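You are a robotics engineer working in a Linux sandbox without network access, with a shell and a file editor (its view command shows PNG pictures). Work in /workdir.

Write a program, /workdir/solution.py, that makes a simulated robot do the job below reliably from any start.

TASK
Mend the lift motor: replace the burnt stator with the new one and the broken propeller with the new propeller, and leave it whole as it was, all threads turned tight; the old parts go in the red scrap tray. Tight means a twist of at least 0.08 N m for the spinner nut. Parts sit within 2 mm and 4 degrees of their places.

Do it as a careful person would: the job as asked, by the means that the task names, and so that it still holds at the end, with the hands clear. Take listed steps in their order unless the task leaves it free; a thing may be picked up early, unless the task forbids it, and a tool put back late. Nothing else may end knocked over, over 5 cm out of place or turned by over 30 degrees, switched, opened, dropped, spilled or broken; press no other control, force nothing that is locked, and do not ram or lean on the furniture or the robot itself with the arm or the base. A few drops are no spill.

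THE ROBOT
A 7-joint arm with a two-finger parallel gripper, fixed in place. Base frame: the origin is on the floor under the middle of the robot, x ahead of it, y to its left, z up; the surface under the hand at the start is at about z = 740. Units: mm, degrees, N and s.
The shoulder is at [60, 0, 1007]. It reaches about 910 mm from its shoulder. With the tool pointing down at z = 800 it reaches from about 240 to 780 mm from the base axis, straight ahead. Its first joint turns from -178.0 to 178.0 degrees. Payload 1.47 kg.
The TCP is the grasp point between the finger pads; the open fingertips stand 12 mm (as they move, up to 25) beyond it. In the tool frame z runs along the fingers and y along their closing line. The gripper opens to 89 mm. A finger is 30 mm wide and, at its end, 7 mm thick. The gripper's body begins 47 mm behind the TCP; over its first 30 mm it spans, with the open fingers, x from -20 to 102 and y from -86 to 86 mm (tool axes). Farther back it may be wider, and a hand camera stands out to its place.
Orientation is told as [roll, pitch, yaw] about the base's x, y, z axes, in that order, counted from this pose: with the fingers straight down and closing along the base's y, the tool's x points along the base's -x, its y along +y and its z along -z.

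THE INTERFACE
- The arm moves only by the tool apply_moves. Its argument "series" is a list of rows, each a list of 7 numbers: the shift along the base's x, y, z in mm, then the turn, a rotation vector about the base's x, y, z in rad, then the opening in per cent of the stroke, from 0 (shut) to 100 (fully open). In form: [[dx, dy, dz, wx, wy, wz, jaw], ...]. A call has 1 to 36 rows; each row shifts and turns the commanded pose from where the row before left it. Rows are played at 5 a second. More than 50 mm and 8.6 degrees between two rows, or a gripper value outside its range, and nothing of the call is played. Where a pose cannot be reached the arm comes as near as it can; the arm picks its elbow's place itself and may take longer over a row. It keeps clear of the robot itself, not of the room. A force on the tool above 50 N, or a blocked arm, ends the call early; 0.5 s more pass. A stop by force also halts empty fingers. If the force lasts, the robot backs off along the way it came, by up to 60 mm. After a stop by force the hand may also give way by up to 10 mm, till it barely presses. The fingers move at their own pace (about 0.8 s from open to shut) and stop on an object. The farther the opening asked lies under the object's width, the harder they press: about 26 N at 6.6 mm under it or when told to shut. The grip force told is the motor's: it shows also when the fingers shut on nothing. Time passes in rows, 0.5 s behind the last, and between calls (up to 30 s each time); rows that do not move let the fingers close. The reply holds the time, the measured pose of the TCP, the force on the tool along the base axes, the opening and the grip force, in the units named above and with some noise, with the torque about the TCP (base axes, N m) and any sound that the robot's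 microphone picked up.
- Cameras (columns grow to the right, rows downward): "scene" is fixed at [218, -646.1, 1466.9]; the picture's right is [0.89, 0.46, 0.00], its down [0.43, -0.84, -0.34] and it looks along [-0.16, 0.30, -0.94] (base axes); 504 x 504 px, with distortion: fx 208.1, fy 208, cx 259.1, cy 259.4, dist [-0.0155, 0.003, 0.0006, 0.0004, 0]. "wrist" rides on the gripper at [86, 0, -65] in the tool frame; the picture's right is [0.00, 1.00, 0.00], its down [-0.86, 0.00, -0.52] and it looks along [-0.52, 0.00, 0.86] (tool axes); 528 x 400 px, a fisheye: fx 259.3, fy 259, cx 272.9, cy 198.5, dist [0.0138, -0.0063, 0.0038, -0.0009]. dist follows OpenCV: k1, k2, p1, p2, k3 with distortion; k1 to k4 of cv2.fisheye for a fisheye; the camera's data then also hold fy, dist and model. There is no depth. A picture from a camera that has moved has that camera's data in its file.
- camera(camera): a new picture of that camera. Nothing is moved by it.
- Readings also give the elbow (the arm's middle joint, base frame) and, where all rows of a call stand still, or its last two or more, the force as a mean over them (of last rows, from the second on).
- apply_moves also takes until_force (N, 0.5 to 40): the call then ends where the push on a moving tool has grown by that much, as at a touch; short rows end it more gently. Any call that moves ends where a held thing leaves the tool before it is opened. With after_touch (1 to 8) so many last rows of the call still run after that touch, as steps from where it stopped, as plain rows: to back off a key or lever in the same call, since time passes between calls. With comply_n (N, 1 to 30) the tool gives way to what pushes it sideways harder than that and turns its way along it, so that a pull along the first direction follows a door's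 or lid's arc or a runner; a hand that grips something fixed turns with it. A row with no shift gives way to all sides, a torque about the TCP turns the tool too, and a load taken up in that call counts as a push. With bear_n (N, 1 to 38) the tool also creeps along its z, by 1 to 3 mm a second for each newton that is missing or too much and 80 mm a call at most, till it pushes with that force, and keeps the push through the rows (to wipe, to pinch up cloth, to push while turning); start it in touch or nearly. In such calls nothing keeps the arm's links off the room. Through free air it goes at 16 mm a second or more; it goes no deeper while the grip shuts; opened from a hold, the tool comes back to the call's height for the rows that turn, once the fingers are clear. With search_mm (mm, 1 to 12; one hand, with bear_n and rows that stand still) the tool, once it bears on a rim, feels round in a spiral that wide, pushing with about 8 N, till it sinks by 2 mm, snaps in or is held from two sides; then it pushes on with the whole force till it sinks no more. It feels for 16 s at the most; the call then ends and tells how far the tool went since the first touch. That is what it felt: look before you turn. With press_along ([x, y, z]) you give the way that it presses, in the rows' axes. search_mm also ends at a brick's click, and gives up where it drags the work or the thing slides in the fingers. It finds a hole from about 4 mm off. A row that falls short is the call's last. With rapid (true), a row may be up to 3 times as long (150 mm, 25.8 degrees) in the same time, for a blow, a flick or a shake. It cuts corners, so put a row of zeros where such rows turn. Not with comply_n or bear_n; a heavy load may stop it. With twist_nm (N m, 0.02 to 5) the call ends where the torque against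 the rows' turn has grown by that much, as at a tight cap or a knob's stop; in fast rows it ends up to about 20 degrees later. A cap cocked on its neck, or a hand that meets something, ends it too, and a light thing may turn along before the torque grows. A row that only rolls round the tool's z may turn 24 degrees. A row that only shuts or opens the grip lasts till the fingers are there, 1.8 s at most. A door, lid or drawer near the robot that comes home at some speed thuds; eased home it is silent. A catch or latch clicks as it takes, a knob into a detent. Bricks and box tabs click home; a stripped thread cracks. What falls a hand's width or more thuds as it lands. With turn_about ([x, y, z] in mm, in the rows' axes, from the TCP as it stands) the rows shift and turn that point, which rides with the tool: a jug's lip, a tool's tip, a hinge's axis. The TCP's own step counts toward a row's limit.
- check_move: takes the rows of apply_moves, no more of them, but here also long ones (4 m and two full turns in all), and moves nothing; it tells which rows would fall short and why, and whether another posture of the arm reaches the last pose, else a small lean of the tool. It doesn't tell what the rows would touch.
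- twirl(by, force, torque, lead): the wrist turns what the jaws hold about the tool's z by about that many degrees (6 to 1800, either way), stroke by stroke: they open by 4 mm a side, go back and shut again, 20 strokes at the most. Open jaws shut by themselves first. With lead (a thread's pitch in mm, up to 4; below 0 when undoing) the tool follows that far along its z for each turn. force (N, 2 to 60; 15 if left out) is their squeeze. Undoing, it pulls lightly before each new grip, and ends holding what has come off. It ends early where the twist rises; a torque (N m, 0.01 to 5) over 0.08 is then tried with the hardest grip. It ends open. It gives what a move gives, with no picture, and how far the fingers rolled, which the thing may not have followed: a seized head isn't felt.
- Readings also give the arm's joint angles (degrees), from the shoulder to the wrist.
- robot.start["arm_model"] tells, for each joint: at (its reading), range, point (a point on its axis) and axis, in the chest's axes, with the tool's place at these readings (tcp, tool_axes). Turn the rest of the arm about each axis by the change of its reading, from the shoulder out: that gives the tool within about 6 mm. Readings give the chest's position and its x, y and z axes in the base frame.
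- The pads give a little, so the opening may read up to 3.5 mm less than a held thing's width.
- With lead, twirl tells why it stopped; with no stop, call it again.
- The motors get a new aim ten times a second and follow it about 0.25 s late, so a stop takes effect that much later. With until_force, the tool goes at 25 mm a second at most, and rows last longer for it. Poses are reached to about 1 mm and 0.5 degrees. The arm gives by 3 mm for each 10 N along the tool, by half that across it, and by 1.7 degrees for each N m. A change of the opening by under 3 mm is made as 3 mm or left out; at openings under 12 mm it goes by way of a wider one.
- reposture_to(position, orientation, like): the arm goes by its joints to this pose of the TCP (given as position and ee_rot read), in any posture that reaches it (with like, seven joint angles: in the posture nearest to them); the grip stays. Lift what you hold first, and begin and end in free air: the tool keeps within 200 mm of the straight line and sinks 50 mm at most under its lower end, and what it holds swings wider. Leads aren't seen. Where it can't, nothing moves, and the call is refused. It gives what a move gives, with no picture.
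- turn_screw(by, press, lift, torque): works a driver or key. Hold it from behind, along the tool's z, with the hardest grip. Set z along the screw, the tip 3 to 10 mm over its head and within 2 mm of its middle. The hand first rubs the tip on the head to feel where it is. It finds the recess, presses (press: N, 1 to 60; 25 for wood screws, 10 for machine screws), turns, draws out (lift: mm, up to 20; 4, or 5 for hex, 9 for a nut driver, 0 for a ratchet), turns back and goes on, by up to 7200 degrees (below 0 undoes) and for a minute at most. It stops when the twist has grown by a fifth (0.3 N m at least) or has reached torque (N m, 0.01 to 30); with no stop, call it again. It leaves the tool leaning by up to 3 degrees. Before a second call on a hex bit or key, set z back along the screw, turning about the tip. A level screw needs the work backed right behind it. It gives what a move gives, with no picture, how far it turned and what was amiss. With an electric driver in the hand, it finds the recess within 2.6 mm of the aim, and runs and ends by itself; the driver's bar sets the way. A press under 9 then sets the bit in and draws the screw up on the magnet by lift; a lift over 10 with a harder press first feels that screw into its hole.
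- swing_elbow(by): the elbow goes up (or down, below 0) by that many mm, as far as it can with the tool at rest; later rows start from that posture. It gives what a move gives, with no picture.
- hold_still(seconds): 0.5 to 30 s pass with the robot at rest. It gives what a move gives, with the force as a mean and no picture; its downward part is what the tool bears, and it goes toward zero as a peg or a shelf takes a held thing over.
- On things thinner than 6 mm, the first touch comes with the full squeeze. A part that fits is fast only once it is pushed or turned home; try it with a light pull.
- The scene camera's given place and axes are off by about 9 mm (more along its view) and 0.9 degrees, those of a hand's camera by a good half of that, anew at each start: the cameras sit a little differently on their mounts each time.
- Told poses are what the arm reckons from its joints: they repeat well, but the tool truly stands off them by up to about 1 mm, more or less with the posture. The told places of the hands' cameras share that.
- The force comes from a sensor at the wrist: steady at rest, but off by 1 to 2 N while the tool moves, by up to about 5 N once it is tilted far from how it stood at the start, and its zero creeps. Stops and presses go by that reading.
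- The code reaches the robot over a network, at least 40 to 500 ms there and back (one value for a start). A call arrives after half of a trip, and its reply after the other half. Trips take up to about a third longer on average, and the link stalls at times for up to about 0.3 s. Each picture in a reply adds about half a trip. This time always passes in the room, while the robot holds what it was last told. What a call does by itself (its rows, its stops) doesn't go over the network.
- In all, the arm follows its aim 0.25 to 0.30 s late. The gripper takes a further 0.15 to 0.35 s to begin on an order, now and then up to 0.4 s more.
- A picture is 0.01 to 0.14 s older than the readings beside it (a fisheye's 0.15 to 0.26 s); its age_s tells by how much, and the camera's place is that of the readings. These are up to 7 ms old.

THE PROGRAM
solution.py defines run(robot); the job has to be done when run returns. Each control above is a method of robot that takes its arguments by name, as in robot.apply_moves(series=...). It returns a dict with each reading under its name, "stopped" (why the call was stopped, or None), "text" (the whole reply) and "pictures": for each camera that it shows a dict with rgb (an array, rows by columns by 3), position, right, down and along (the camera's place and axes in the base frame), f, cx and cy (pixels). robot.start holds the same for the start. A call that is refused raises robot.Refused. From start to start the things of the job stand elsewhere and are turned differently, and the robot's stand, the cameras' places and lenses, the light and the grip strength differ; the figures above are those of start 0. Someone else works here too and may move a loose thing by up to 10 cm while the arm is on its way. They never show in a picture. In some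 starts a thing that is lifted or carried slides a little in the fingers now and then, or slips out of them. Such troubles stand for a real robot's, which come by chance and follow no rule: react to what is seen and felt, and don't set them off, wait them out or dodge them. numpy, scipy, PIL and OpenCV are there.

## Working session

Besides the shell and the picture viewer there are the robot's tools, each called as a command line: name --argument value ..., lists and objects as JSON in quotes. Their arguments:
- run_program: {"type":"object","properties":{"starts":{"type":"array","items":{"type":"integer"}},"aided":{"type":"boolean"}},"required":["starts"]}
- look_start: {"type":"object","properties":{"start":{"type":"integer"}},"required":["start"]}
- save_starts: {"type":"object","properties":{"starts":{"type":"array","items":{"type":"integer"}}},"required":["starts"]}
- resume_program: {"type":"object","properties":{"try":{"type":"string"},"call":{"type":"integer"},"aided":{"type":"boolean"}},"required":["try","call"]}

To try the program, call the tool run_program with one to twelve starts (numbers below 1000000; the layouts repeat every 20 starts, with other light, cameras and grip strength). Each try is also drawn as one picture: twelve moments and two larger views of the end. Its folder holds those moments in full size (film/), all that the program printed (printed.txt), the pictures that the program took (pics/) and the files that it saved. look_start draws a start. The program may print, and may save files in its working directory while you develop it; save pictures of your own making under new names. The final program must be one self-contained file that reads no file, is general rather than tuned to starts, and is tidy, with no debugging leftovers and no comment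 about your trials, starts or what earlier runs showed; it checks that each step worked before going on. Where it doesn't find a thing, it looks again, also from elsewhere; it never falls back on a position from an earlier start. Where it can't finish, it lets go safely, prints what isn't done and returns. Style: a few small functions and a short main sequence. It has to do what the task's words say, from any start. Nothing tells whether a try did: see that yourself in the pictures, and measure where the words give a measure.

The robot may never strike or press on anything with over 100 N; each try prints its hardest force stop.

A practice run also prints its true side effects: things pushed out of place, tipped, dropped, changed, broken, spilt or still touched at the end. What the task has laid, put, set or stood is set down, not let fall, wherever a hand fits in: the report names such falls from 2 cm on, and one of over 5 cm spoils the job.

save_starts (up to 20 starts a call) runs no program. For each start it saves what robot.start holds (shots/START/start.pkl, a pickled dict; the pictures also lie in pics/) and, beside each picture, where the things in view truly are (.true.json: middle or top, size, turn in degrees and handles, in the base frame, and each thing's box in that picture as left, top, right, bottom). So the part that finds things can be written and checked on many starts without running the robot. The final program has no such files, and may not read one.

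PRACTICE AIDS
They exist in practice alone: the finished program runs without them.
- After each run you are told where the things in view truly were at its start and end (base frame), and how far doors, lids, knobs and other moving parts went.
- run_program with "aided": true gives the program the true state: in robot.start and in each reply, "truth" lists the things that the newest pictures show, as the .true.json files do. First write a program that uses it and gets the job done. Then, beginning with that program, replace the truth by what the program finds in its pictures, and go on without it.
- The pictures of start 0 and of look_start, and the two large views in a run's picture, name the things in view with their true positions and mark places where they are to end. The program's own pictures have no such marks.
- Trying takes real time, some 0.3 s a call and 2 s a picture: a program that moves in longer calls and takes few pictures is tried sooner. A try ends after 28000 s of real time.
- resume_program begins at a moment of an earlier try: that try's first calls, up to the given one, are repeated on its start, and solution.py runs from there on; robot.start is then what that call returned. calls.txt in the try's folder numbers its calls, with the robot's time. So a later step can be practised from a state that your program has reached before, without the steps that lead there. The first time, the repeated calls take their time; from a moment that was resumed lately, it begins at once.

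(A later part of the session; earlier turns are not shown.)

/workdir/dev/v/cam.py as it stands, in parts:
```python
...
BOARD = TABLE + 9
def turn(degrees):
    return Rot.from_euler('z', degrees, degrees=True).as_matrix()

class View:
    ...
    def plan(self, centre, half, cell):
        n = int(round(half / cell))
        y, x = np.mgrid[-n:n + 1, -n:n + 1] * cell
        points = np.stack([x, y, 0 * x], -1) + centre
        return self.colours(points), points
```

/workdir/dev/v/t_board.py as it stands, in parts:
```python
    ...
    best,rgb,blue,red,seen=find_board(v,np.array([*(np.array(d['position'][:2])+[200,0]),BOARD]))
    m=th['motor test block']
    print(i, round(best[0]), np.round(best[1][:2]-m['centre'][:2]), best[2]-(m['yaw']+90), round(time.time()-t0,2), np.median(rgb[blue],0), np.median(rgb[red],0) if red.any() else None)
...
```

View /workdir/view/a.png

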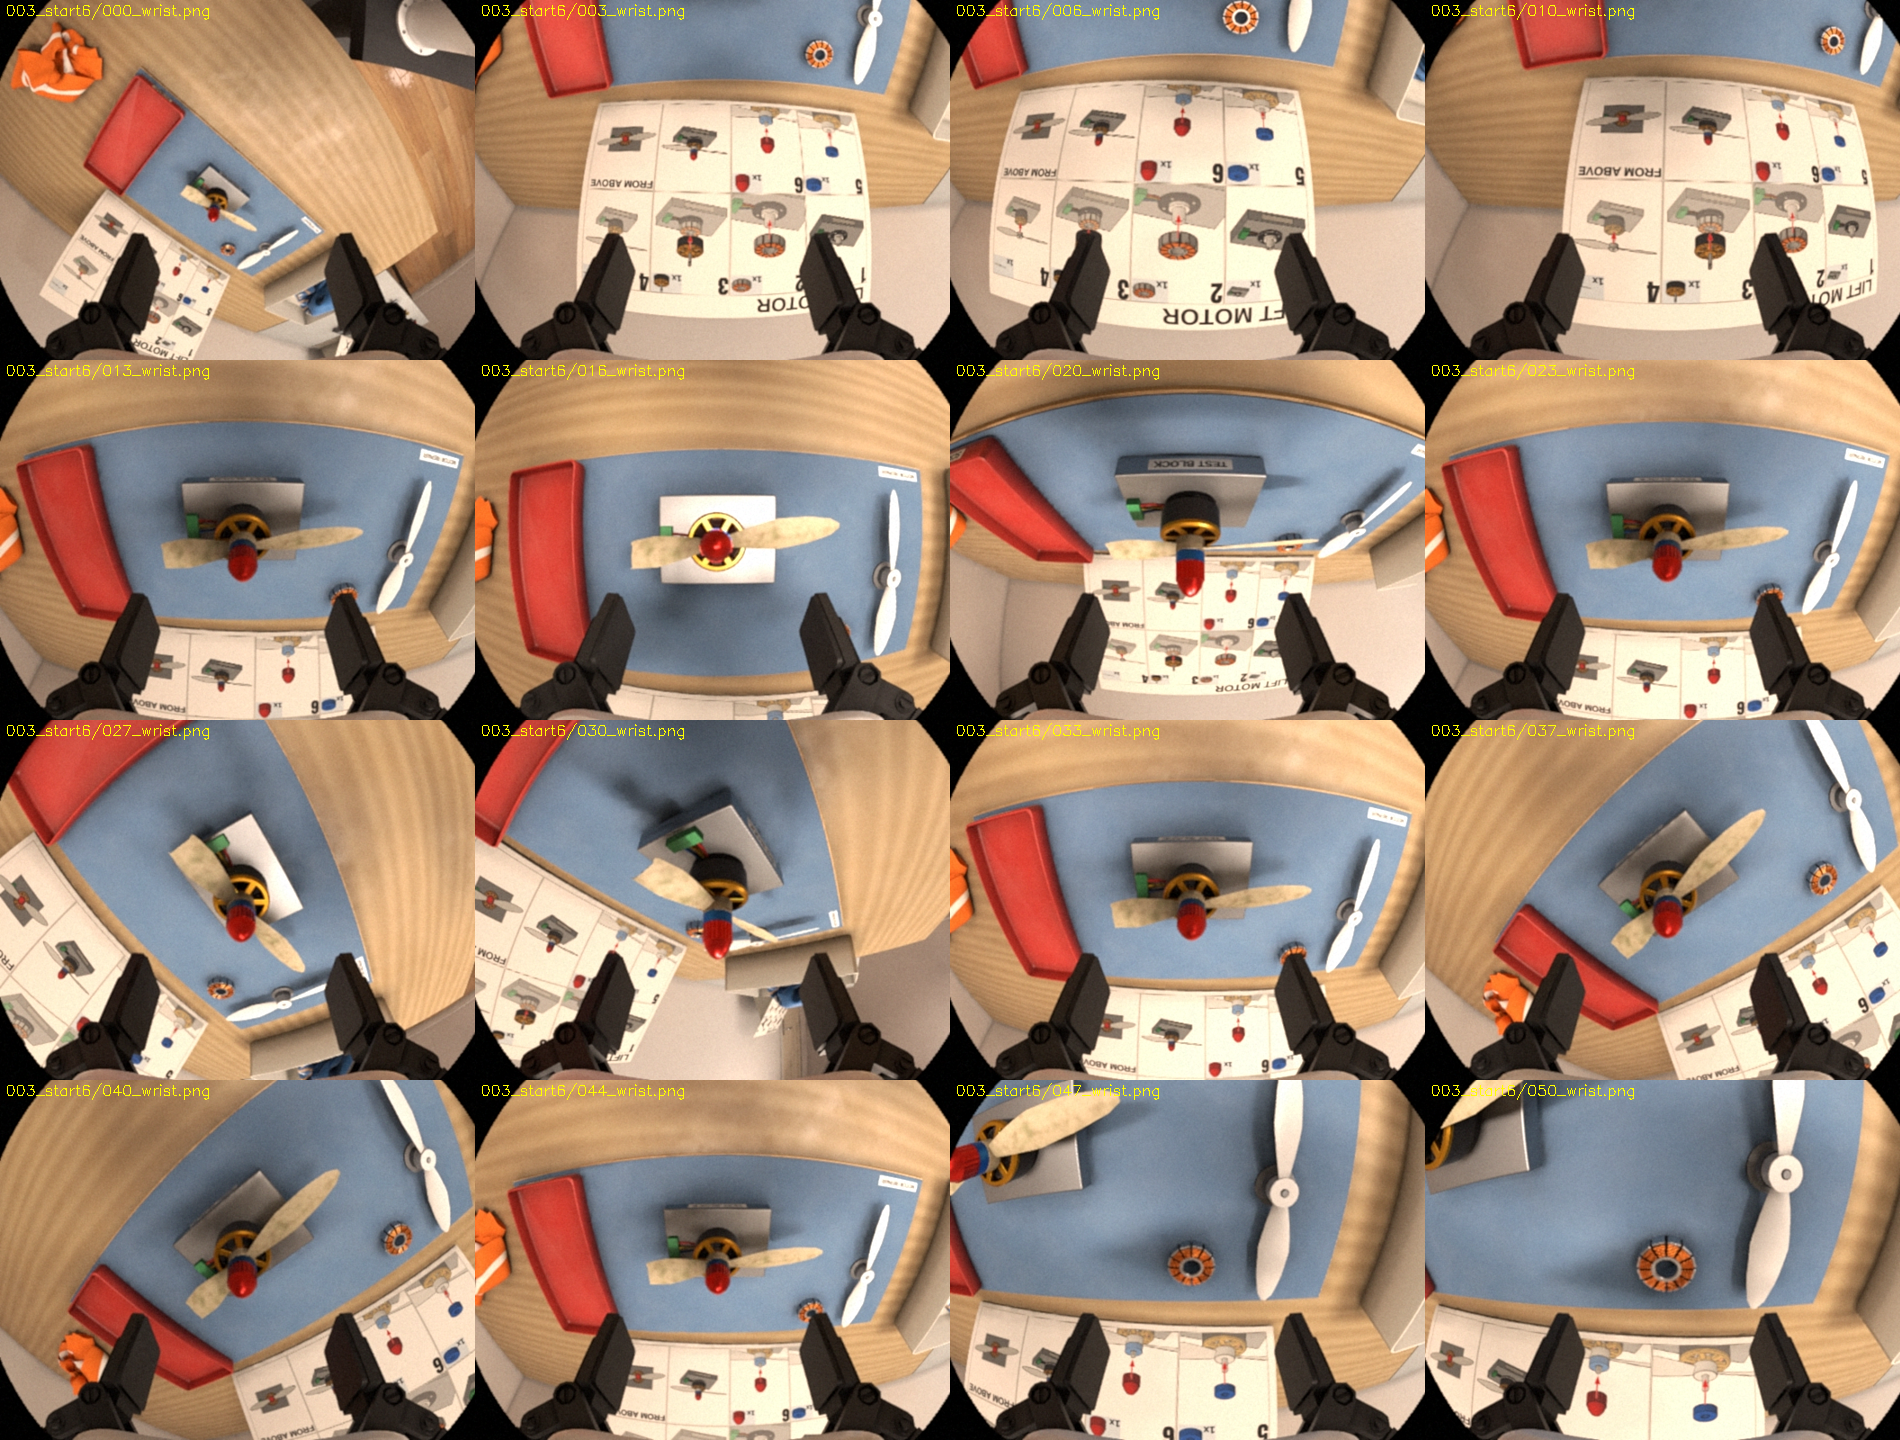

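```bash
cd /workdir && sed -i "s/m=th\['motor test block'\]/m=next(th[k] for k in ('motor test block','motor bell','spinner nut','propeller collar') if k in th)/" dev/v/t_board.py && python3 dev/v/t_board.py
```

```text
0 1584 [-12.   8.] 3.0 0.99 [117.125   136.53125 152.2539 ] [177.69238   64.05078   53.036133]
1 2562 [-10. -16.] 0.0 0.9 [137.29297 165.12695 196.78223] [203.375     72.984375  64.84766 ]
2 1438 [-10. -10.] 3.0 0.91 [152.32031 175.19336 192.92578] [219.125     78.643555  64.240234]
3 2048 [  2. -10.] 0.0 0.92 [ 97.84375 120.      138.75   ] [160.43945   52.785156  42.99756 ]
4 1687 [-3.  5.] 3.0 0.89 [112.09375 128.875   141.17383] [174.16016   62.839844  50.750977]
5 2156 [ -6. -13.] 3.0 0.87 [122.759766 145.23438  168.91357 ] [195.03711  70.10547  59.71875]
6 2170 [-6. -8.] 3.0 0.73 [129.42969 146.0293  163.51367] [203.74023   75.271484  62.33252 ]
7 2143 [0. 2.] 3.0 0.59 [ 97.6875  114.76758 138.79492] [152.87207   51.06787   44.663086]
8 1898 [ 2. -7.] 3.0 0.58 [113.82959 132.67188 150.11182] [173.6543    63.083984  53.021484]
9 2294 [-1. -7.] 0.0 0.61 [110.30469 138.96826 160.12744] [178.04297   70.06836   60.921875]
10 1414 [ -7. -13.] 3.0 0.59 [139.      155.85938 172.84766] [206.28809   71.427734  58.439453]
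11 2482 [0. 1.] 0.0 0.6 [129.20898 156.90674 188.37988] [196.4375   81.53906  76.94141]
12 2462 [ 6. -4.] 3.0 0.58 [118.30859 146.53125 175.     ] [181.81055  77.12109  70.83008]
13 2180 [-6. -5.] 3.0 0.61 [136.23047 175.8125  207.37793] [204.40527   79.59766   69.989746]
14 2497 [-4. -3.] 0.0 0.58 [119.131836 145.8086   172.74219 ] [187.20703  72.84375  65.1875 ]
15 1194 [ 3. -7.] 0.0 0.58 [130.89258 158.34473 180.05273] [146.41016   47.42627   42.699707]
16 1658 [2. 8.] 3.0 0.59 [117.203125 138.77441  163.19531 ] [168.56836   63.302734  56.31543 ]
17 2084 [-10. -10.] 3.0 0.59 [106.5332  122.09375 143.1289 ] [160.38281   52.210938  44.410156]
18 2348 [-13.   4.] 3.0 0.57 [114.28125 138.26562 161.9375 ] [177.44727   60.        51.615234]
19 2694 [-13. -26.] 0.0 0.57 [126.27051 172.62988 216.90576] [193.19336  76.125    71.59424]
```

```bash
cd /workdir && python3 -c "
import pickle, numpy as np
for i in range(20):
    d=pickle.load(open(f'shots/{i}/start.pkl','rb')); w=d['pictures']['wrist']
    print(i,d['position'],d['joint angles'], w['f'], w['cx'], w['cy'], np.round(np.array(w['position'])-d['position'],1))
"
cat > dev/v/arm.py <<'EOF'
SHOULDER = np.array([60.0, 0.0])
GIVE = np.array([0.15, 0.15, 0.3])

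def bearing(place):
    return np.degrees(np.arctan2(place[1] - SHOULDER[1], place[0] - SHOULDER[0]))

def attitude(yaw, lean):
    return Rot.from_rotvec([*lean, 0]) * Rot.from_euler('z', yaw, degrees=True)

class Arm:
    def __init__(self, robot):
        self.robot, self.now, self.gap = robot, robot.start, robot.start['finger_gap']
        self.truth = {}; self.note(robot.start)
    def note(self, rep):
        for t in rep.get('truth', []) or []: self.truth[t['name']] = t
        return rep
    @property
    def place(self): return np.array(self.now['position'], float)
    @property
    def force(self): return np.array(self.now.get('mean force', self.now['contact_force']), float)
    @property
    def axes(self): return Rot.from_euler('xyz', self.now['ee_rot'], degrees=True)
    @property
    def yaw(self):
        rough = 180 + bearing(self.place) - self.now['joint angles'][6]
        return rough + (self.now['ee_rot'][2] - rough + 180) % 360 - 180
    def play(self, rows, **how):
        rows = [[*map(float, row[:6]), float(min(100, row[6] / 0.889))] for row in rows]
        for first in range(0, len(rows), 36):
            self.now = self.robot.apply_moves(series=rows[first:first + 36], **how)
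            if self.now['stopped']: break
        return self.now['stopped']
    def rows(self, stops, step):
        place, yaw = self.place - GIVE * self.force, self.yaw
        lean = (self.axes * Rot.from_euler('z', -yaw, degrees=True)).as_rotvec()[:2]
        here, rows = np.array([*place, yaw, *lean]), []
        for stop in stops:
            there = np.array([*stop, 0, 0][:6], float)
            there[3] = bearing(there) + (there[3] - bearing(there)) % 360
            d = there - here
            tilt = np.degrees(np.linalg.norm(d[4:]))
            n = int(np.ceil(max(np.linalg.norm(d[:3]) / step, (abs(d[3]) + tilt) / 8, 0.1)))
            for k in range(n):
                a, b = here + d * k / n, here + d * (k + 1) / n
                rows.append([*d[:3] / n, *(attitude(b[3], b[4:]) * attitude(a[3], a[4:]).inv()).as_rotvec(), self.gap])
            here = there
        return rows
    def still(self, n=1): return [[0] * 6 + [self.gap]] * n
    def move(self, *stops, gap=None, step=45, rest=0, **how):
        if gap is not None: self.gap = gap
        return self.play(self.rows(stops, step) + self.still(rest), **how)
    def spin(self, degrees, shift=(0,0,0)):
        n = int(np.ceil(abs(degrees) / 23.9))
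        return [[*np.divide(shift,n), 0, 0, np.radians(degrees) / n, self.gap]] * n
    def picture(self):
        return self.note(self.robot.camera(camera='wrist'))['pictures']['wrist']
EOF
cat > dev/v/collect.py <<'EOF'
import pickle, time
def masks(rgb):
    r,g,b = np.moveaxis(rgb,-1,0); s = r+g+b+30
    blue = (b-r)/s > 0.05
    red = ((r-g)/s > 0.25) & ((g-b)/s < 0.08)
    seen = rgb.max(-1) > 70
    return blue&seen, red&seen, seen
def find_board(view, centre, yaws):
    rgb, pts = view.plan(centre, 700, 7)
    blue, red, seen = masks(rgb)
    other = seen & ~blue & ~red
    y,x = np.mgrid[-52:53,-52:53]*7.0
    best=(-1e9,)
    for yaw in yaws:
        c,s=np.cos(np.radians(yaw)),np.sin(np.radians(yaw))
        u,v = c*x+s*y, -s*x+c*y
        board=(abs(u-35)<130)&(abs(v)<275); tray=(abs(u-35)<122)&(abs(v+208)<58)
        sc = cv2.filter2D(np.float32(blue)-0.5*np.float32(other)-red,-1,np.float32(board&~tray),borderType=cv2.BORDER_CONSTANT)+cv2.filter2D(2*np.float32(red)-other-blue,-1,np.float32(tray),borderType=cv2.BORDER_CONSTANT)
        _,top,_,(i,j)=cv2.minMaxLoc(sc)
        if top>best[0]: best=(top,pts[j,i],yaw)
    return best
def run(robot):
    T0=time.time(); print('wall start', T0)
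    a = Arm(robot); data=[]
    def shot(tag):
        p=a.picture(); data.append((tag,p,dict(a.now, pictures=None),dict(a.truth))); print(tag,a.now['time_s'],a.now['position'],a.now['ee_rot'],a.now['joint angles'], round(time.time()-T0,1))
        return p
    _,m,yaw=find_board(View(robot.start['pictures']['wrist'],np.zeros(6)),np.array([*(a.place[:2]+[200,0]),BOARD]),range(-180,180,3))
    at=lambda u,v,z: np.array([*(m+turn(yaw)@[u,v,0])[:2],z])
    a.move((*at(-20,70,1040),yaw+90),rest=1); p=shot('over')
    tb=next(a.truth[k] for k in ('motor test block','motor bell','spinner nut') if k in a.truth)
    m=np.array(tb['centre'],float); yaw=tb['yaw']+90
    a.move((*at(3,-4,905),yaw+90),rest=1); shot('m')
    a.move((*at(0,0,850),yaw+90),rest=1); shot('m')
    for k in range(3):
        a.play(a.spin(60)+a.still(2)); shot('m')
    try:
        a.play(a.spin(-48,(6,6,50))+a.still(2)); print('shift with roll ok')
    except robot.Refused as e:
        print('refused',e); a.play(a.spin(-48,(0,0,50))+a.still(2))
    shot('m')
    a.play(a.spin(-42)); 
    for name,dz in (('new propeller',50),('new stator',52)):
        if name not in a.truth: print('no',name); continue
        c=np.array(a.truth[name]['centre'],float); r=np.linalg.norm(c[:2]-SHOULDER)
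        xy=SHOULDER+(c[:2]-SHOULDER)*min(1,700/r)
        hy=yaw+180 if name=='new propeller' else yaw+90
        a.move((*a.place[:2],890,a.yaw),(*xy,890,hy),rest=1); shot(name)
        a.move((*xy,c[2]+dz+5,hy),rest=1,gap=40 if name=='new propeller' else 56); shot(name)
    a.move((*a.place[:2],890,a.yaw))
    pickle.dump(data,open('data.pkl','wb')); print('wall end', time.time())
EOF
cat dev/v/cam.py dev/v/arm.py dev/v/collect.py > solution.py
```

```text
0 [-29.2, -520.1, 1059.3] [-99.1, 9.8, -0.7, 89.8, 0.1, 80.4, 80.2] 259.3 272.9 198.5 [-85.9  -0.4  64.3]
1 [437.5, -151.0, 1100.8] [-45.5, -14.7, 20.1, 109.3, 5.1, 84.5, 153.6] 259.3 272.9 198.5 [-86.5  -0.4  64.3]
2 [36.8, -369.8, 1006.2] [-94.0, -20.5, 0.4, 130.9, 0.1, 69.5, 86.3] 259.3 272.9 198.5 [-86.6   0.1  64.5]
3 [434.2, -152.5, 1078.5] [-36.9, -14.9, 12.7, 113.6, 3.3, 80.9, 154.8] 259.3 272.9 198.5 [-86.3  -0.5  64.4]
4 [340.0, -349.3, 1074.6] [-51.3, -6.1, 0.0, 106.0, 0.0, 80.1, 128.7] 259.3 272.9 198.5 [-86.2  -0.5  64.5]
5 [189.3, -323.9, 1063.3] [-67.7, -25.4, -0.4, 125.6, -0.1, 79.8, 111.9] 259.3 272.9 198.5 [-86.7   0.   64.5]
6 [251.2, -346.3, 1090.9] [-61.2, -15.9, 0.0, 113.1, 0.1, 82.9, 118.8] 259.3 272.9 198.5 [-86.2  -0.2  64. ]
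7 [271.3, -272.6, 1017.4] [-51.7, -25.9, -0.5, 133.4, -0.1, 72.5, 128.0] 259.3 272.9 198.5 [-86.6  -0.2  64.4]
8 [85.4, -477.8, 1037.8] [-86.5, -0.2, -0.5, 105.5, 0.0, 74.7, 93.0] 259.3 272.9 198.5 [-87.   -0.3  64.1]
9 [143.8, -394.2, 1017.2] [-78.0, -14.3, -0.1, 123.6, 0.2, 70.8, 101.9] 259.3 272.9 198.5 [-86.8   0.   64.2]
10 [53.8, -464.7, 1005.6] [-90.6, -2.3, -0.1, 113.1, 0.0, 69.1, 89.2] 259.3 272.9 198.5 [-86.2   0.3  64.2]
11 [215.4, -484.8, 1061.6] [-71.7, 5.9, -0.6, 94.4, 0.0, 79.8, 107.7] 259.3 272.9 198.5 [-86.5   0.3  64.3]
12 [206.7, -489.7, 1073.0] [-73.0, 6.4, -0.4, 91.9, 0.1, 81.7, 106.5] 259.3 272.9 198.5 [-86.5  -0.2  64.6]
13 [335.9, -237.6, 1004.6] [-44.9, -21.8, 3.6, 132.2, 1.4, 69.5, 138.0] 259.3 272.9 198.5 [-86.   -0.2  64.4]
14 [458.4, -63.1, 1097.8] [-96.6, -43.4, 58.1, 107.6, 36.0, 97.4, 138.0] 259.3 272.9 198.5 [-86.   -0.4  64.4]
15 [484.7, 25.7, 1035.6] [88.5, -37.8, -65.5, 114.6, -34.1, 84.4, -147.7] 259.3 272.9 198.5 [-86.   -0.1  64.3]
16 [7.0, -450.3, 1068.0] [-96.6, -5.2, 0.0, 106.1, -0.1, 78.9, 83.3] 259.3 272.9 198.5 [-86.7   0.2  64.9]
17 [324.7, -236.0, 1002.8] [-43.4, -23.7, 1.5, 134.1, 0.6, 69.5, 137.8] 259.3 272.9 198.5 [-86.4   0.   64.2]
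18 [398.0, -236.8, 1090.2] [-39.9, -12.8, 4.3, 110.2, 1.0, 82.5, 144.1] 259.3 272.9 198.5 [-86.6   0.5  63.9]
19 [383.6, -259.6, 1086.7] [-36.1, -12.4, -2.3, 110.4, -0.5, 81.9, 141.7] 259.3 272.9 198.5 [-86.2  -0.2  64.2]
```

run_program --starts '[0,1,2,3]' --aided true

```text
start 0: the program crashed; ended at 14 s after 14 calls; force stops 0; side effects: none; picture: runs/018_start0/film.png
truly, at the start (base frame, mm): new stator middle [469.0, -579.0, 756.0], turned -46.0 degrees; new propeller middle [539.0, -433.0, 766.0], turned 135.0 degrees; motor bell middle [365.0, -542.0, 802.0], turned -135.0 degrees; spinner nut middle [365.0, -542.0, 833.0], turned -135.0 degrees; burnt stator middle [365.0, -542.0, 785.0], turned -135.0 degrees; broken propeller middle [375.0, -530.0, 806.0], turned -127.0 degrees; lift scrap top [243.0, -714.0, 753.0], turned -135.0 degrees
truly, at the end (base frame, mm): new stator middle [469.0, -579.0, 756.0], turned -46.0 degrees; new propeller middle [539.0, -433.0, 766.0], turned 135.0 degrees; propeller collar middle [365.0, -542.0, 816.0], turned -135.0 degrees; motor bell middle [365.0, -542.0, 802.0], turned -135.0 degrees; spinner nut middle [365.0, -542.0, 833.0], turned -135.0 degrees; burnt stator middle [365.0, -542.0, 785.0], turned -135.0 degrees; broken propeller middle [375.0, -530.0, 806.0], turned -127.0 degrees; lift scrap top [243.0, -714.0, 753.0], turned -135.0 degrees; motor test block middle [365.0, -542.0, 771.0], turned -135.0 degrees; blue project board middle [390.0, -567.0, 756.0], turned -135.0 degrees; red scrap tray middle [243.0, -714.0, 761.0], turned -135.0 degrees; lift motor leaflet middle [587.0, -751.0, 873.0], turned -134.0 degrees; landing pad middle [66.0, -863.0, 764.0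], its own corners [[68.0, -873.0, 741.0], [76.0, -748.0, 750.0], [95.0, -818.0, 830.0], [59.0, -1017.0, 741.0]], 19% lying open
wall start 1798307350.6650798
over 3.4 [385.4, -469.2, 1040.2] [0.3, 0.3, 48.0] [-71.1, 20.0, 20.3, 80.3, -7.2, 81.2, 81.2] 5.0
m 5.5 [363.4, -547.0, 904.7] [-0.3, -0.2, 45.2] [-73.5, 34.4, 17.0, 81.1, -10.2, 65.8, 79.6] 8.1
m 7.1 [365.4, -541.8, 850.4] [-0.1, -0.2, 44.7] [-72.5, 36.9, 15.5, 86.0, -10.6, 58.5, 80.9] 10.3
m 9.1 [365.1, -541.8, 850.2] [0.0, -0.1, 104.8] [-81.4, 39.3, 27.6, 85.5, -19.7, 60.2, 26.0] 12.5
m 11.1 [365.9, -542.2, 850.7] [0.1, -0.1, 165.0] [-88.5, 42.5, 38.3, 84.8, -28.3, 62.5, -29.5] 14.9
m 13.1 [365.2, -541.6, 850.2] [0.2, -0.1, -135.2] [-95.2, 46.7, 48.6, 84.6, -37.1, 65.3, -84.7] 17.0
refused row 1 steps farther than a row can; nothing moved
Traceback (most recent call last):
  File "solution.py", line 127, in run
    a.play(a.spin(-48,(6,6,50))+a.still(2)); print('shift with roll ok')
    ~~~~~~^^^^^^^^^^^^^^^^^^^^^^^^^^^^^^^^^
  File "solution.py", line 63, in play
    self.now = self.robot.apply_moves(series=rows[first:first + 36], **how)
               ~~~~~~~~~~~~~~~~~~~~~~^^^^^^^^^^^^^^^^^^^^^^^^^^^^^^^^^^^^^^
Refused: row 1 steps farther than a row can; nothing moved

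During handling of the above exception, another exception occurred:

Traceback (most recent call last):
  File "solution.py", line 129, in run
    print('refused',e); a.play(a.spin(-48,(0,0,50))+a.still(2))
                        ~~~~~~^^^^^^^^^^^^^^^^^^^^^^^^^^^^^^^^^
  File "solution.py", line 63, in play
    self.now = self.robot.apply_moves(series=rows[first:first + 36], **how)
               ~~~~~~~~~~~~~~~~~~~~~~^^^^^^^^^^^^^^^^^^^^^^^^^^^^^^^^^^^^^^
Refused: row 1 steps farther than a row can; nothing moved

start 1: the program crashed; ended at 12 s after 14 calls; force stops 0; side effects: none; picture: runs/018_start1/film.png
truly, at the start (base frame, mm): new stator middle [444.0, -176.0, 747.0], turned 34.0 degrees; new propeller middle [645.0, -256.0, 766.0], turned 135.0 degrees; propeller collar middle [472.0, -366.0, 816.0], turned -135.0 degrees; motor bell middle [472.0, -366.0, 802.0], turned -135.0 degrees; spinner nut middle [472.0, -366.0, 833.0], turned -135.0 degrees; burnt stator middle [472.0, -366.0, 785.0], turned -135.0 degrees; broken propeller middle [481.0, -354.0, 806.0], turned -127.0 degrees; lift scrap top [349.0, -537.0, 753.0], turned -135.0 degrees; motor test block middle [472.0, -366.0, 771.0], turned -135.0 degrees; blue project board middle [496.0, -390.0, 756.0], turned -135.0 degrees
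truly, at the end (base frame, mm): new stator middle [444.0, -176.0, 747.0], turned 34.0 degrees; new propeller middle [645.0, -256.0, 766.0], turned 135.0 degrees; propeller collar middle [472.0, -366.0, 816.0], turned -135.0 degrees; motor bell middle [472.0, -366.0, 802.0], turned -135.0 degrees; spinner nut middle [472.0, -366.0, 833.0], turned -135.0 degrees; burnt stator middle [472.0, -366.0, 785.0], turned -135.0 degrees; broken propeller middle [481.0, -354.0, 806.0], turned -127.0 degrees; lift scrap top [349.0, -537.0, 753.0], turned -135.0 degrees; motor test block middle [472.0, -366.0, 771.0], turned -135.0 degrees; blue project board middle [496.0, -390.0, 756.0], turned -135.0 degrees; red scrap tray middle [349.0, -537.0, 761.0], turned -135.0 degrees; lift motor leaflet middle [661.0, -584.0, 873.0], turned -136.0 degrees; landing pad middle [172.0, -687.0, 764.0], its own corners [[174.0, -696.0, 741.0], [182.0, -571.0, 750.0], [201.0, -642.0, 830.0], [165.0, -840.0, 741.0]], 19% lying open
wall start 1798307350.6333077
over 2.6 [498.2, -318.7, 1039.4] [0.1, 0.0, 45.2] [-47.7, 12.9, 13.5, 89.4, -3.0, 78.2, 100.8] 4.2
m 4.5 [471.2, -370.9, 905.1] [0.1, -0.1, 45.1] [-52.6, 19.6, 11.9, 102.5, -4.6, 58.5, 96.0] 7.0
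m 5.9 [472.1, -366.2, 850.4] [-0.3, 0.3, 44.6] [-51.1, 23.1, 10.6, 107.1, -5.8, 50.1, 97.8] 9.5
m 7.8 [471.9, -365.9, 850.7] [-0.2, 0.1, 104.9] [-61.1, 24.2, 21.6, 106.9, -11.1, 50.7, 41.0] 11.7
m 9.6 [472.6, -365.6, 850.9] [-0.1, 0.1, 164.9] [-70.0, 26.3, 31.9, 106.5, -17.1, 52.0, -15.0] 13.8
m 11.5 [471.7, -366.1, 851.0] [-0.2, 0.4, -135.3] [-78.7, 29.6, 42.2, 105.8, -23.7, 53.9, -70.6] 15.9
refused row 1 steps farther than a row can; nothing moved
Traceback (most recent call last):
  File "solution.py", line 127, in run
    a.play(a.spin(-48,(6,6,50))+a.still(2)); print('shift with roll ok')
    ~~~~~~^^^^^^^^^^^^^^^^^^^^^^^^^^^^^^^^^
  File "solution.py", line 63, in play
    self.now = self.robot.apply_moves(series=rows[first:first + 36], **how)
               ~~~~~~~~~~~~~~~~~~~~~~^^^^^^^^^^^^^^^^^^^^^^^^^^^^^^^^^^^^^^
Refused: row 1 steps farther than a row can; nothing moved

During handling of the above exception, another exception occurred:

Traceback (most recent call last):
  File "solution.py", line 129, in run
    print('refused',e); a.play(a.spin(-48,(0,0,50))+a.still(2))
                        ~~~~~~^^^^^^^^^^^^^^^^^^^^^^^^^^^^^^^^^
  File "solution.py", line 63, in play
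    self.now = self.robot.apply_moves(series=rows[first:first + 36], **how)
               ~~~~~~~~~~~~~~~~~~~~~~^^^^^^^^^^^^^^^^^^^^^^^^^^^^^^^^^^^^^^
Refused: row 1 steps farther than a row can; nothing moved

start 2: the program crashed; ended at 13 s after 14 calls; force stops 0; side effects: none; picture: runs/018_start2/film.png
truly, at the start (base frame, mm): new stator middle [415.0, -418.0, 753.0], turned -131.0 degrees; new propeller middle [609.0, -433.0, 766.0], turned 135.0 degrees; propeller collar middle [436.0, -542.0, 816.0], turned -135.0 degrees; motor bell middle [436.0, -542.0, 802.0], turned -135.0 degrees; spinner nut middle [436.0, -542.0, 833.0], turned -135.0 degrees; burnt stator middle [436.0, -542.0, 785.0], turned -135.0 degrees; broken propeller middle [445.0, -530.0, 806.0], turned -127.0 degrees; lift scrap top [314.0, -714.0, 753.0], turned -135.0 degrees
truly, at the end (base frame, mm): new stator middle [415.0, -418.0, 753.0], turned -131.0 degrees; new propeller middle [609.0, -433.0, 766.0], turned 135.0 degrees; propeller collar middle [436.0, -542.0, 816.0], turned -135.0 degrees; motor bell middle [436.0, -542.0, 802.0], turned -135.0 degrees; spinner nut middle [436.0, -542.0, 833.0], turned -135.0 degrees; burnt stator middle [436.0, -542.0, 785.0], turned -135.0 degrees; broken propeller middle [445.0, -530.0, 806.0], turned -127.0 degrees; lift scrap top [314.0, -714.0, 753.0], turned -135.0 degrees; motor test block middle [436.0, -542.0, 771.0], turned -135.0 degrees; blue project board middle [461.0, -567.0, 756.0], turned -135.0 degrees; red scrap tray middle [314.0, -714.0, 761.0], turned -135.0 degrees; lift motor leaflet middle [637.0, -764.0, 873.0], turned -128.0 degrees; landing pad middle [137.0, -863.0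, 764.0], its own corners [[139.0, -873.0, 741.0], [147.0, -748.0, 750.0], [165.0, -818.0, 830.0], [130.0, -1017.0, 741.0]], 19% lying open
wall start 1798307348.8816411
over 3.5 [458.2, -486.7, 1039.3] [0.1, 0.0, 47.8] [-62.7, 35.6, 21.1, 57.2, -12.1, 89.1, 87.2] 5.0
m 5.4 [435.3, -547.4, 905.1] [-0.1, 0.0, 45.2] [-67.3, 44.3, 19.5, 65.2, -14.2, 72.6, 86.0] 8.1
m 7.0 [435.9, -542.1, 850.1] [-0.2, 0.0, 45.2] [-67.1, 45.7, 18.2, 71.9, -14.4, 64.4, 86.9] 10.7
m 8.9 [436.2, -541.9, 850.7] [-0.1, 0.2, 105.0] [-74.0, 47.9, 29.4, 71.5, -23.5, 66.2, 31.5] 13.1
m 10.8 [435.7, -541.5, 850.6] [-0.1, 0.0, 165.1] [-79.5, 51.1, 39.4, 70.7, -31.8, 68.9, -24.7] 15.5
m 12.8 [435.3, -541.7, 850.7] [0.0, 0.0, -135.0] [-84.1, 54.7, 48.6, 70.2, -40.1, 71.8, -81.2] 17.8
refused row 1 steps farther than a row can; nothing moved
Traceback (most recent call last):
  File "solution.py", line 127, in run
    a.play(a.spin(-48,(6,6,50))+a.still(2)); print('shift with roll ok')
    ~~~~~~^^^^^^^^^^^^^^^^^^^^^^^^^^^^^^^^^
  File "solution.py", line 63, in play
    self.now = self.robot.apply_moves(series=rows[first:first + 36], **how)
               ~~~~~~~~~~~~~~~~~~~~~~^^^^^^^^^^^^^^^^^^^^^^^^^^^^^^^^^^^^^^
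Refused: row 1 steps farther than a row can; nothing moved

During handling of the above exception, another exception occurred:

Traceback (most recent call last):
  File "solution.py", line 129, in run
    print('refused',e); a.play(a.spin(-48,(0,0,50))+a.still(2))
                        ~~~~~~^^^^^^^^^^^^^^^^^^^^^^^^^^^^^^^^^
  File "solution.py", line 63, in play
    self.now = self.robot.apply_moves(series=rows[first:first + 36], **how)
               ~~~~~~~~~~~~~~~~~~~~~~^^^^^^^^^^^^^^^^^^^^^^^^^^^^^^^^^^^^^^
Refused: row 1 steps farther than a row can; nothing moved

start 3: the program crashed; ended at 16 s after 14 calls; force stops 0; side effects: none; picture: runs/018_start3/film.png
truly, at the start (base frame, mm): new stator middle [668.0, -381.0, 754.0], turned -16.0 degrees; new propeller middle [574.0, -398.0, 766.0], turned 135.0 degrees; propeller collar middle [401.0, -507.0, 816.0], turned -135.0 degrees; motor bell middle [401.0, -507.0, 802.0], turned -135.0 degrees; spinner nut middle [401.0, -507.0, 833.0], turned -135.0 degrees; burnt stator middle [401.0, -507.0, 785.0], turned -135.0 degrees; broken propeller middle [410.0, -495.0, 806.0], turned -127.0 degrees; lift scrap top [278.0, -679.0, 753.0], turned -135.0 degrees; blue club t-shirt middle [755.0, -224.0, 779.0], its own corners (two of the hem, then the upper outer ends) [[816.0, -170.0, 746.0], [775.0, -236.0, 745.0], [674.0, -166.0, 745.0], [850.0, -232.0, 747.0]], the middle of its top edge [653.0, -251.0, 746.0], 17% lying open
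truly, at the end (base frame, mm): new stator middle [668.0, -381.0, 754.0], turned -16.0 degrees; new propeller middle [574.0, -398.0, 766.0], turned 135.0 degrees; propeller collar middle [401.0, -507.0, 816.0], turned -135.0 degrees; motor bell middle [401.0, -507.0, 802.0], turned -135.0 degrees; spinner nut middle [401.0, -507.0, 833.0], turned -135.0 degrees; burnt stator middle [401.0, -507.0, 785.0], turned -135.0 degrees; broken propeller middle [410.0, -495.0, 806.0], turned -127.0 degrees; lift scrap top [278.0, -679.0, 753.0], turned -135.0 degrees; motor test block middle [401.0, -507.0, 771.0], turned -135.0 degrees; blue project board middle [426.0, -532.0, 756.0], turned -135.0 degrees; red scrap tray middle [278.0, -679.0, 761.0], turned -135.0 degrees; lift motor leaflet middle [608.0, -716.0, 873.0], turned -139.0 degrees; landing pad middle [102.0, -828.0, 764.0], its own corners [[104.0, -838.0, 741.0], [111.0, -712.0, 750.0], [130.0, -783.0, 830.0], [95.0, -982.0, 741.0]], 19% lying open
wall start 1798307349.632354
over 3.0 [438.1, -452.9, 1039.8] [0.2, -0.2, 45.0] [-48.7, 23.6, -2.0, 73.9, 0.9, 82.8, 84.3] 4.9
m 5.4 [400.1, -512.3, 904.9] [0.0, 0.2, 45.0] [-54.7, 31.2, -2.2, 84.5, 1.1, 64.3, 78.0] 8.2
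m 7.4 [401.4, -506.6, 850.8] [0.0, 0.2, 45.0] [-53.9, 33.7, -2.6, 89.7, 1.5, 56.6, 78.1] 10.8
m 9.8 [401.2, -506.8, 849.9] [0.0, 0.1, 105.0] [-63.3, 34.0, 9.1, 89.9, -6.1, 56.5, 22.6] 13.2
m 12.2 [401.5, -506.5, 850.3] [-0.1, 0.0, 165.0] [-72.0, 35.4, 20.2, 89.5, -13.6, 57.6, -32.8] 15.8
m 14.5 [401.6, -507.3, 850.1] [0.0, 0.0, -135.0] [-79.0, 37.6, 29.6, 88.9, -20.5, 59.0, -88.8] 18.1
refused row 1 steps farther than a row can; nothing moved
Traceback (most recent call last):
  File "solution.py", line 127, in run
    a.play(a.spin(-48,(6,6,50))+a.still(2)); print('shift with roll ok')
    ~~~~~~^^^^^^^^^^^^^^^^^^^^^^^^^^^^^^^^^
  File "solution.py", line 63, in play
    self.now = self.robot.apply_moves(series=rows[first:first + 36], **how)
               ~~~~~~~~~~~~~~~~~~~~~~^^^^^^^^^^^^^^^^^^^^^^^^^^^^^^^^^^^^^^
Refused: row 1 steps farther than a row can; nothing moved

During handling of the above exception, another exception occurred:

Traceback (most recent call last):
  File "solution.py", line 129, in run
    print('refused',e); a.play(a.spin(-48,(0,0,50))+a.still(2))
                        ~~~~~~^^^^^^^^^^^^^^^^^^^^^^^^^^^^^^^^^
  File "solution.py", line 63, in play
    self.now = self.robot.apply_moves(series=rows[first:first + 36], **how)
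               ~~~~~~~~~~~~~~~~~~~~~~^^^^^^^^^^^^^^^^^^^^^^^^^^^^^^^^^^^^^^
Refused: row 1 steps farther than a row can; nothing moved
```

```bash
cd /workdir && python3 - <<'EOF'
s=open('dev/v/collect.py').read()
a=s.index("    try:\n"); b=s.index("    shot('m')\n    a.play(a.spin(-42))")
s=s[:a]+"    a.move((*at(0,0,900),yaw+225),rest=1)\n"+s[b:]
s=s.replace("    a.play(a.spin(-42)); \n","")
s=s.replace("print(tag,a.now['time_s'],a.now['position'],a.now['ee_rot'],a.now['joint angles'], round(time.time()-T0,1))","log.append(str((tag,a.now['time_s'],a.now['position'],a.now['ee_rot'],a.now['joint angles'], round(time.time()-T0,1))))").replace("data=[]","data=[]; log=[]").replace("pickle.dump(data","open('log.txt','w').write('\\n'.join(log)); pickle.dump(data")
open('dev/v/collect.py','w').write(s)
EOF
cat dev/v/cam.py dev/v/arm.py dev/v/collect.py > solution.py
```

```text
(no output)
```

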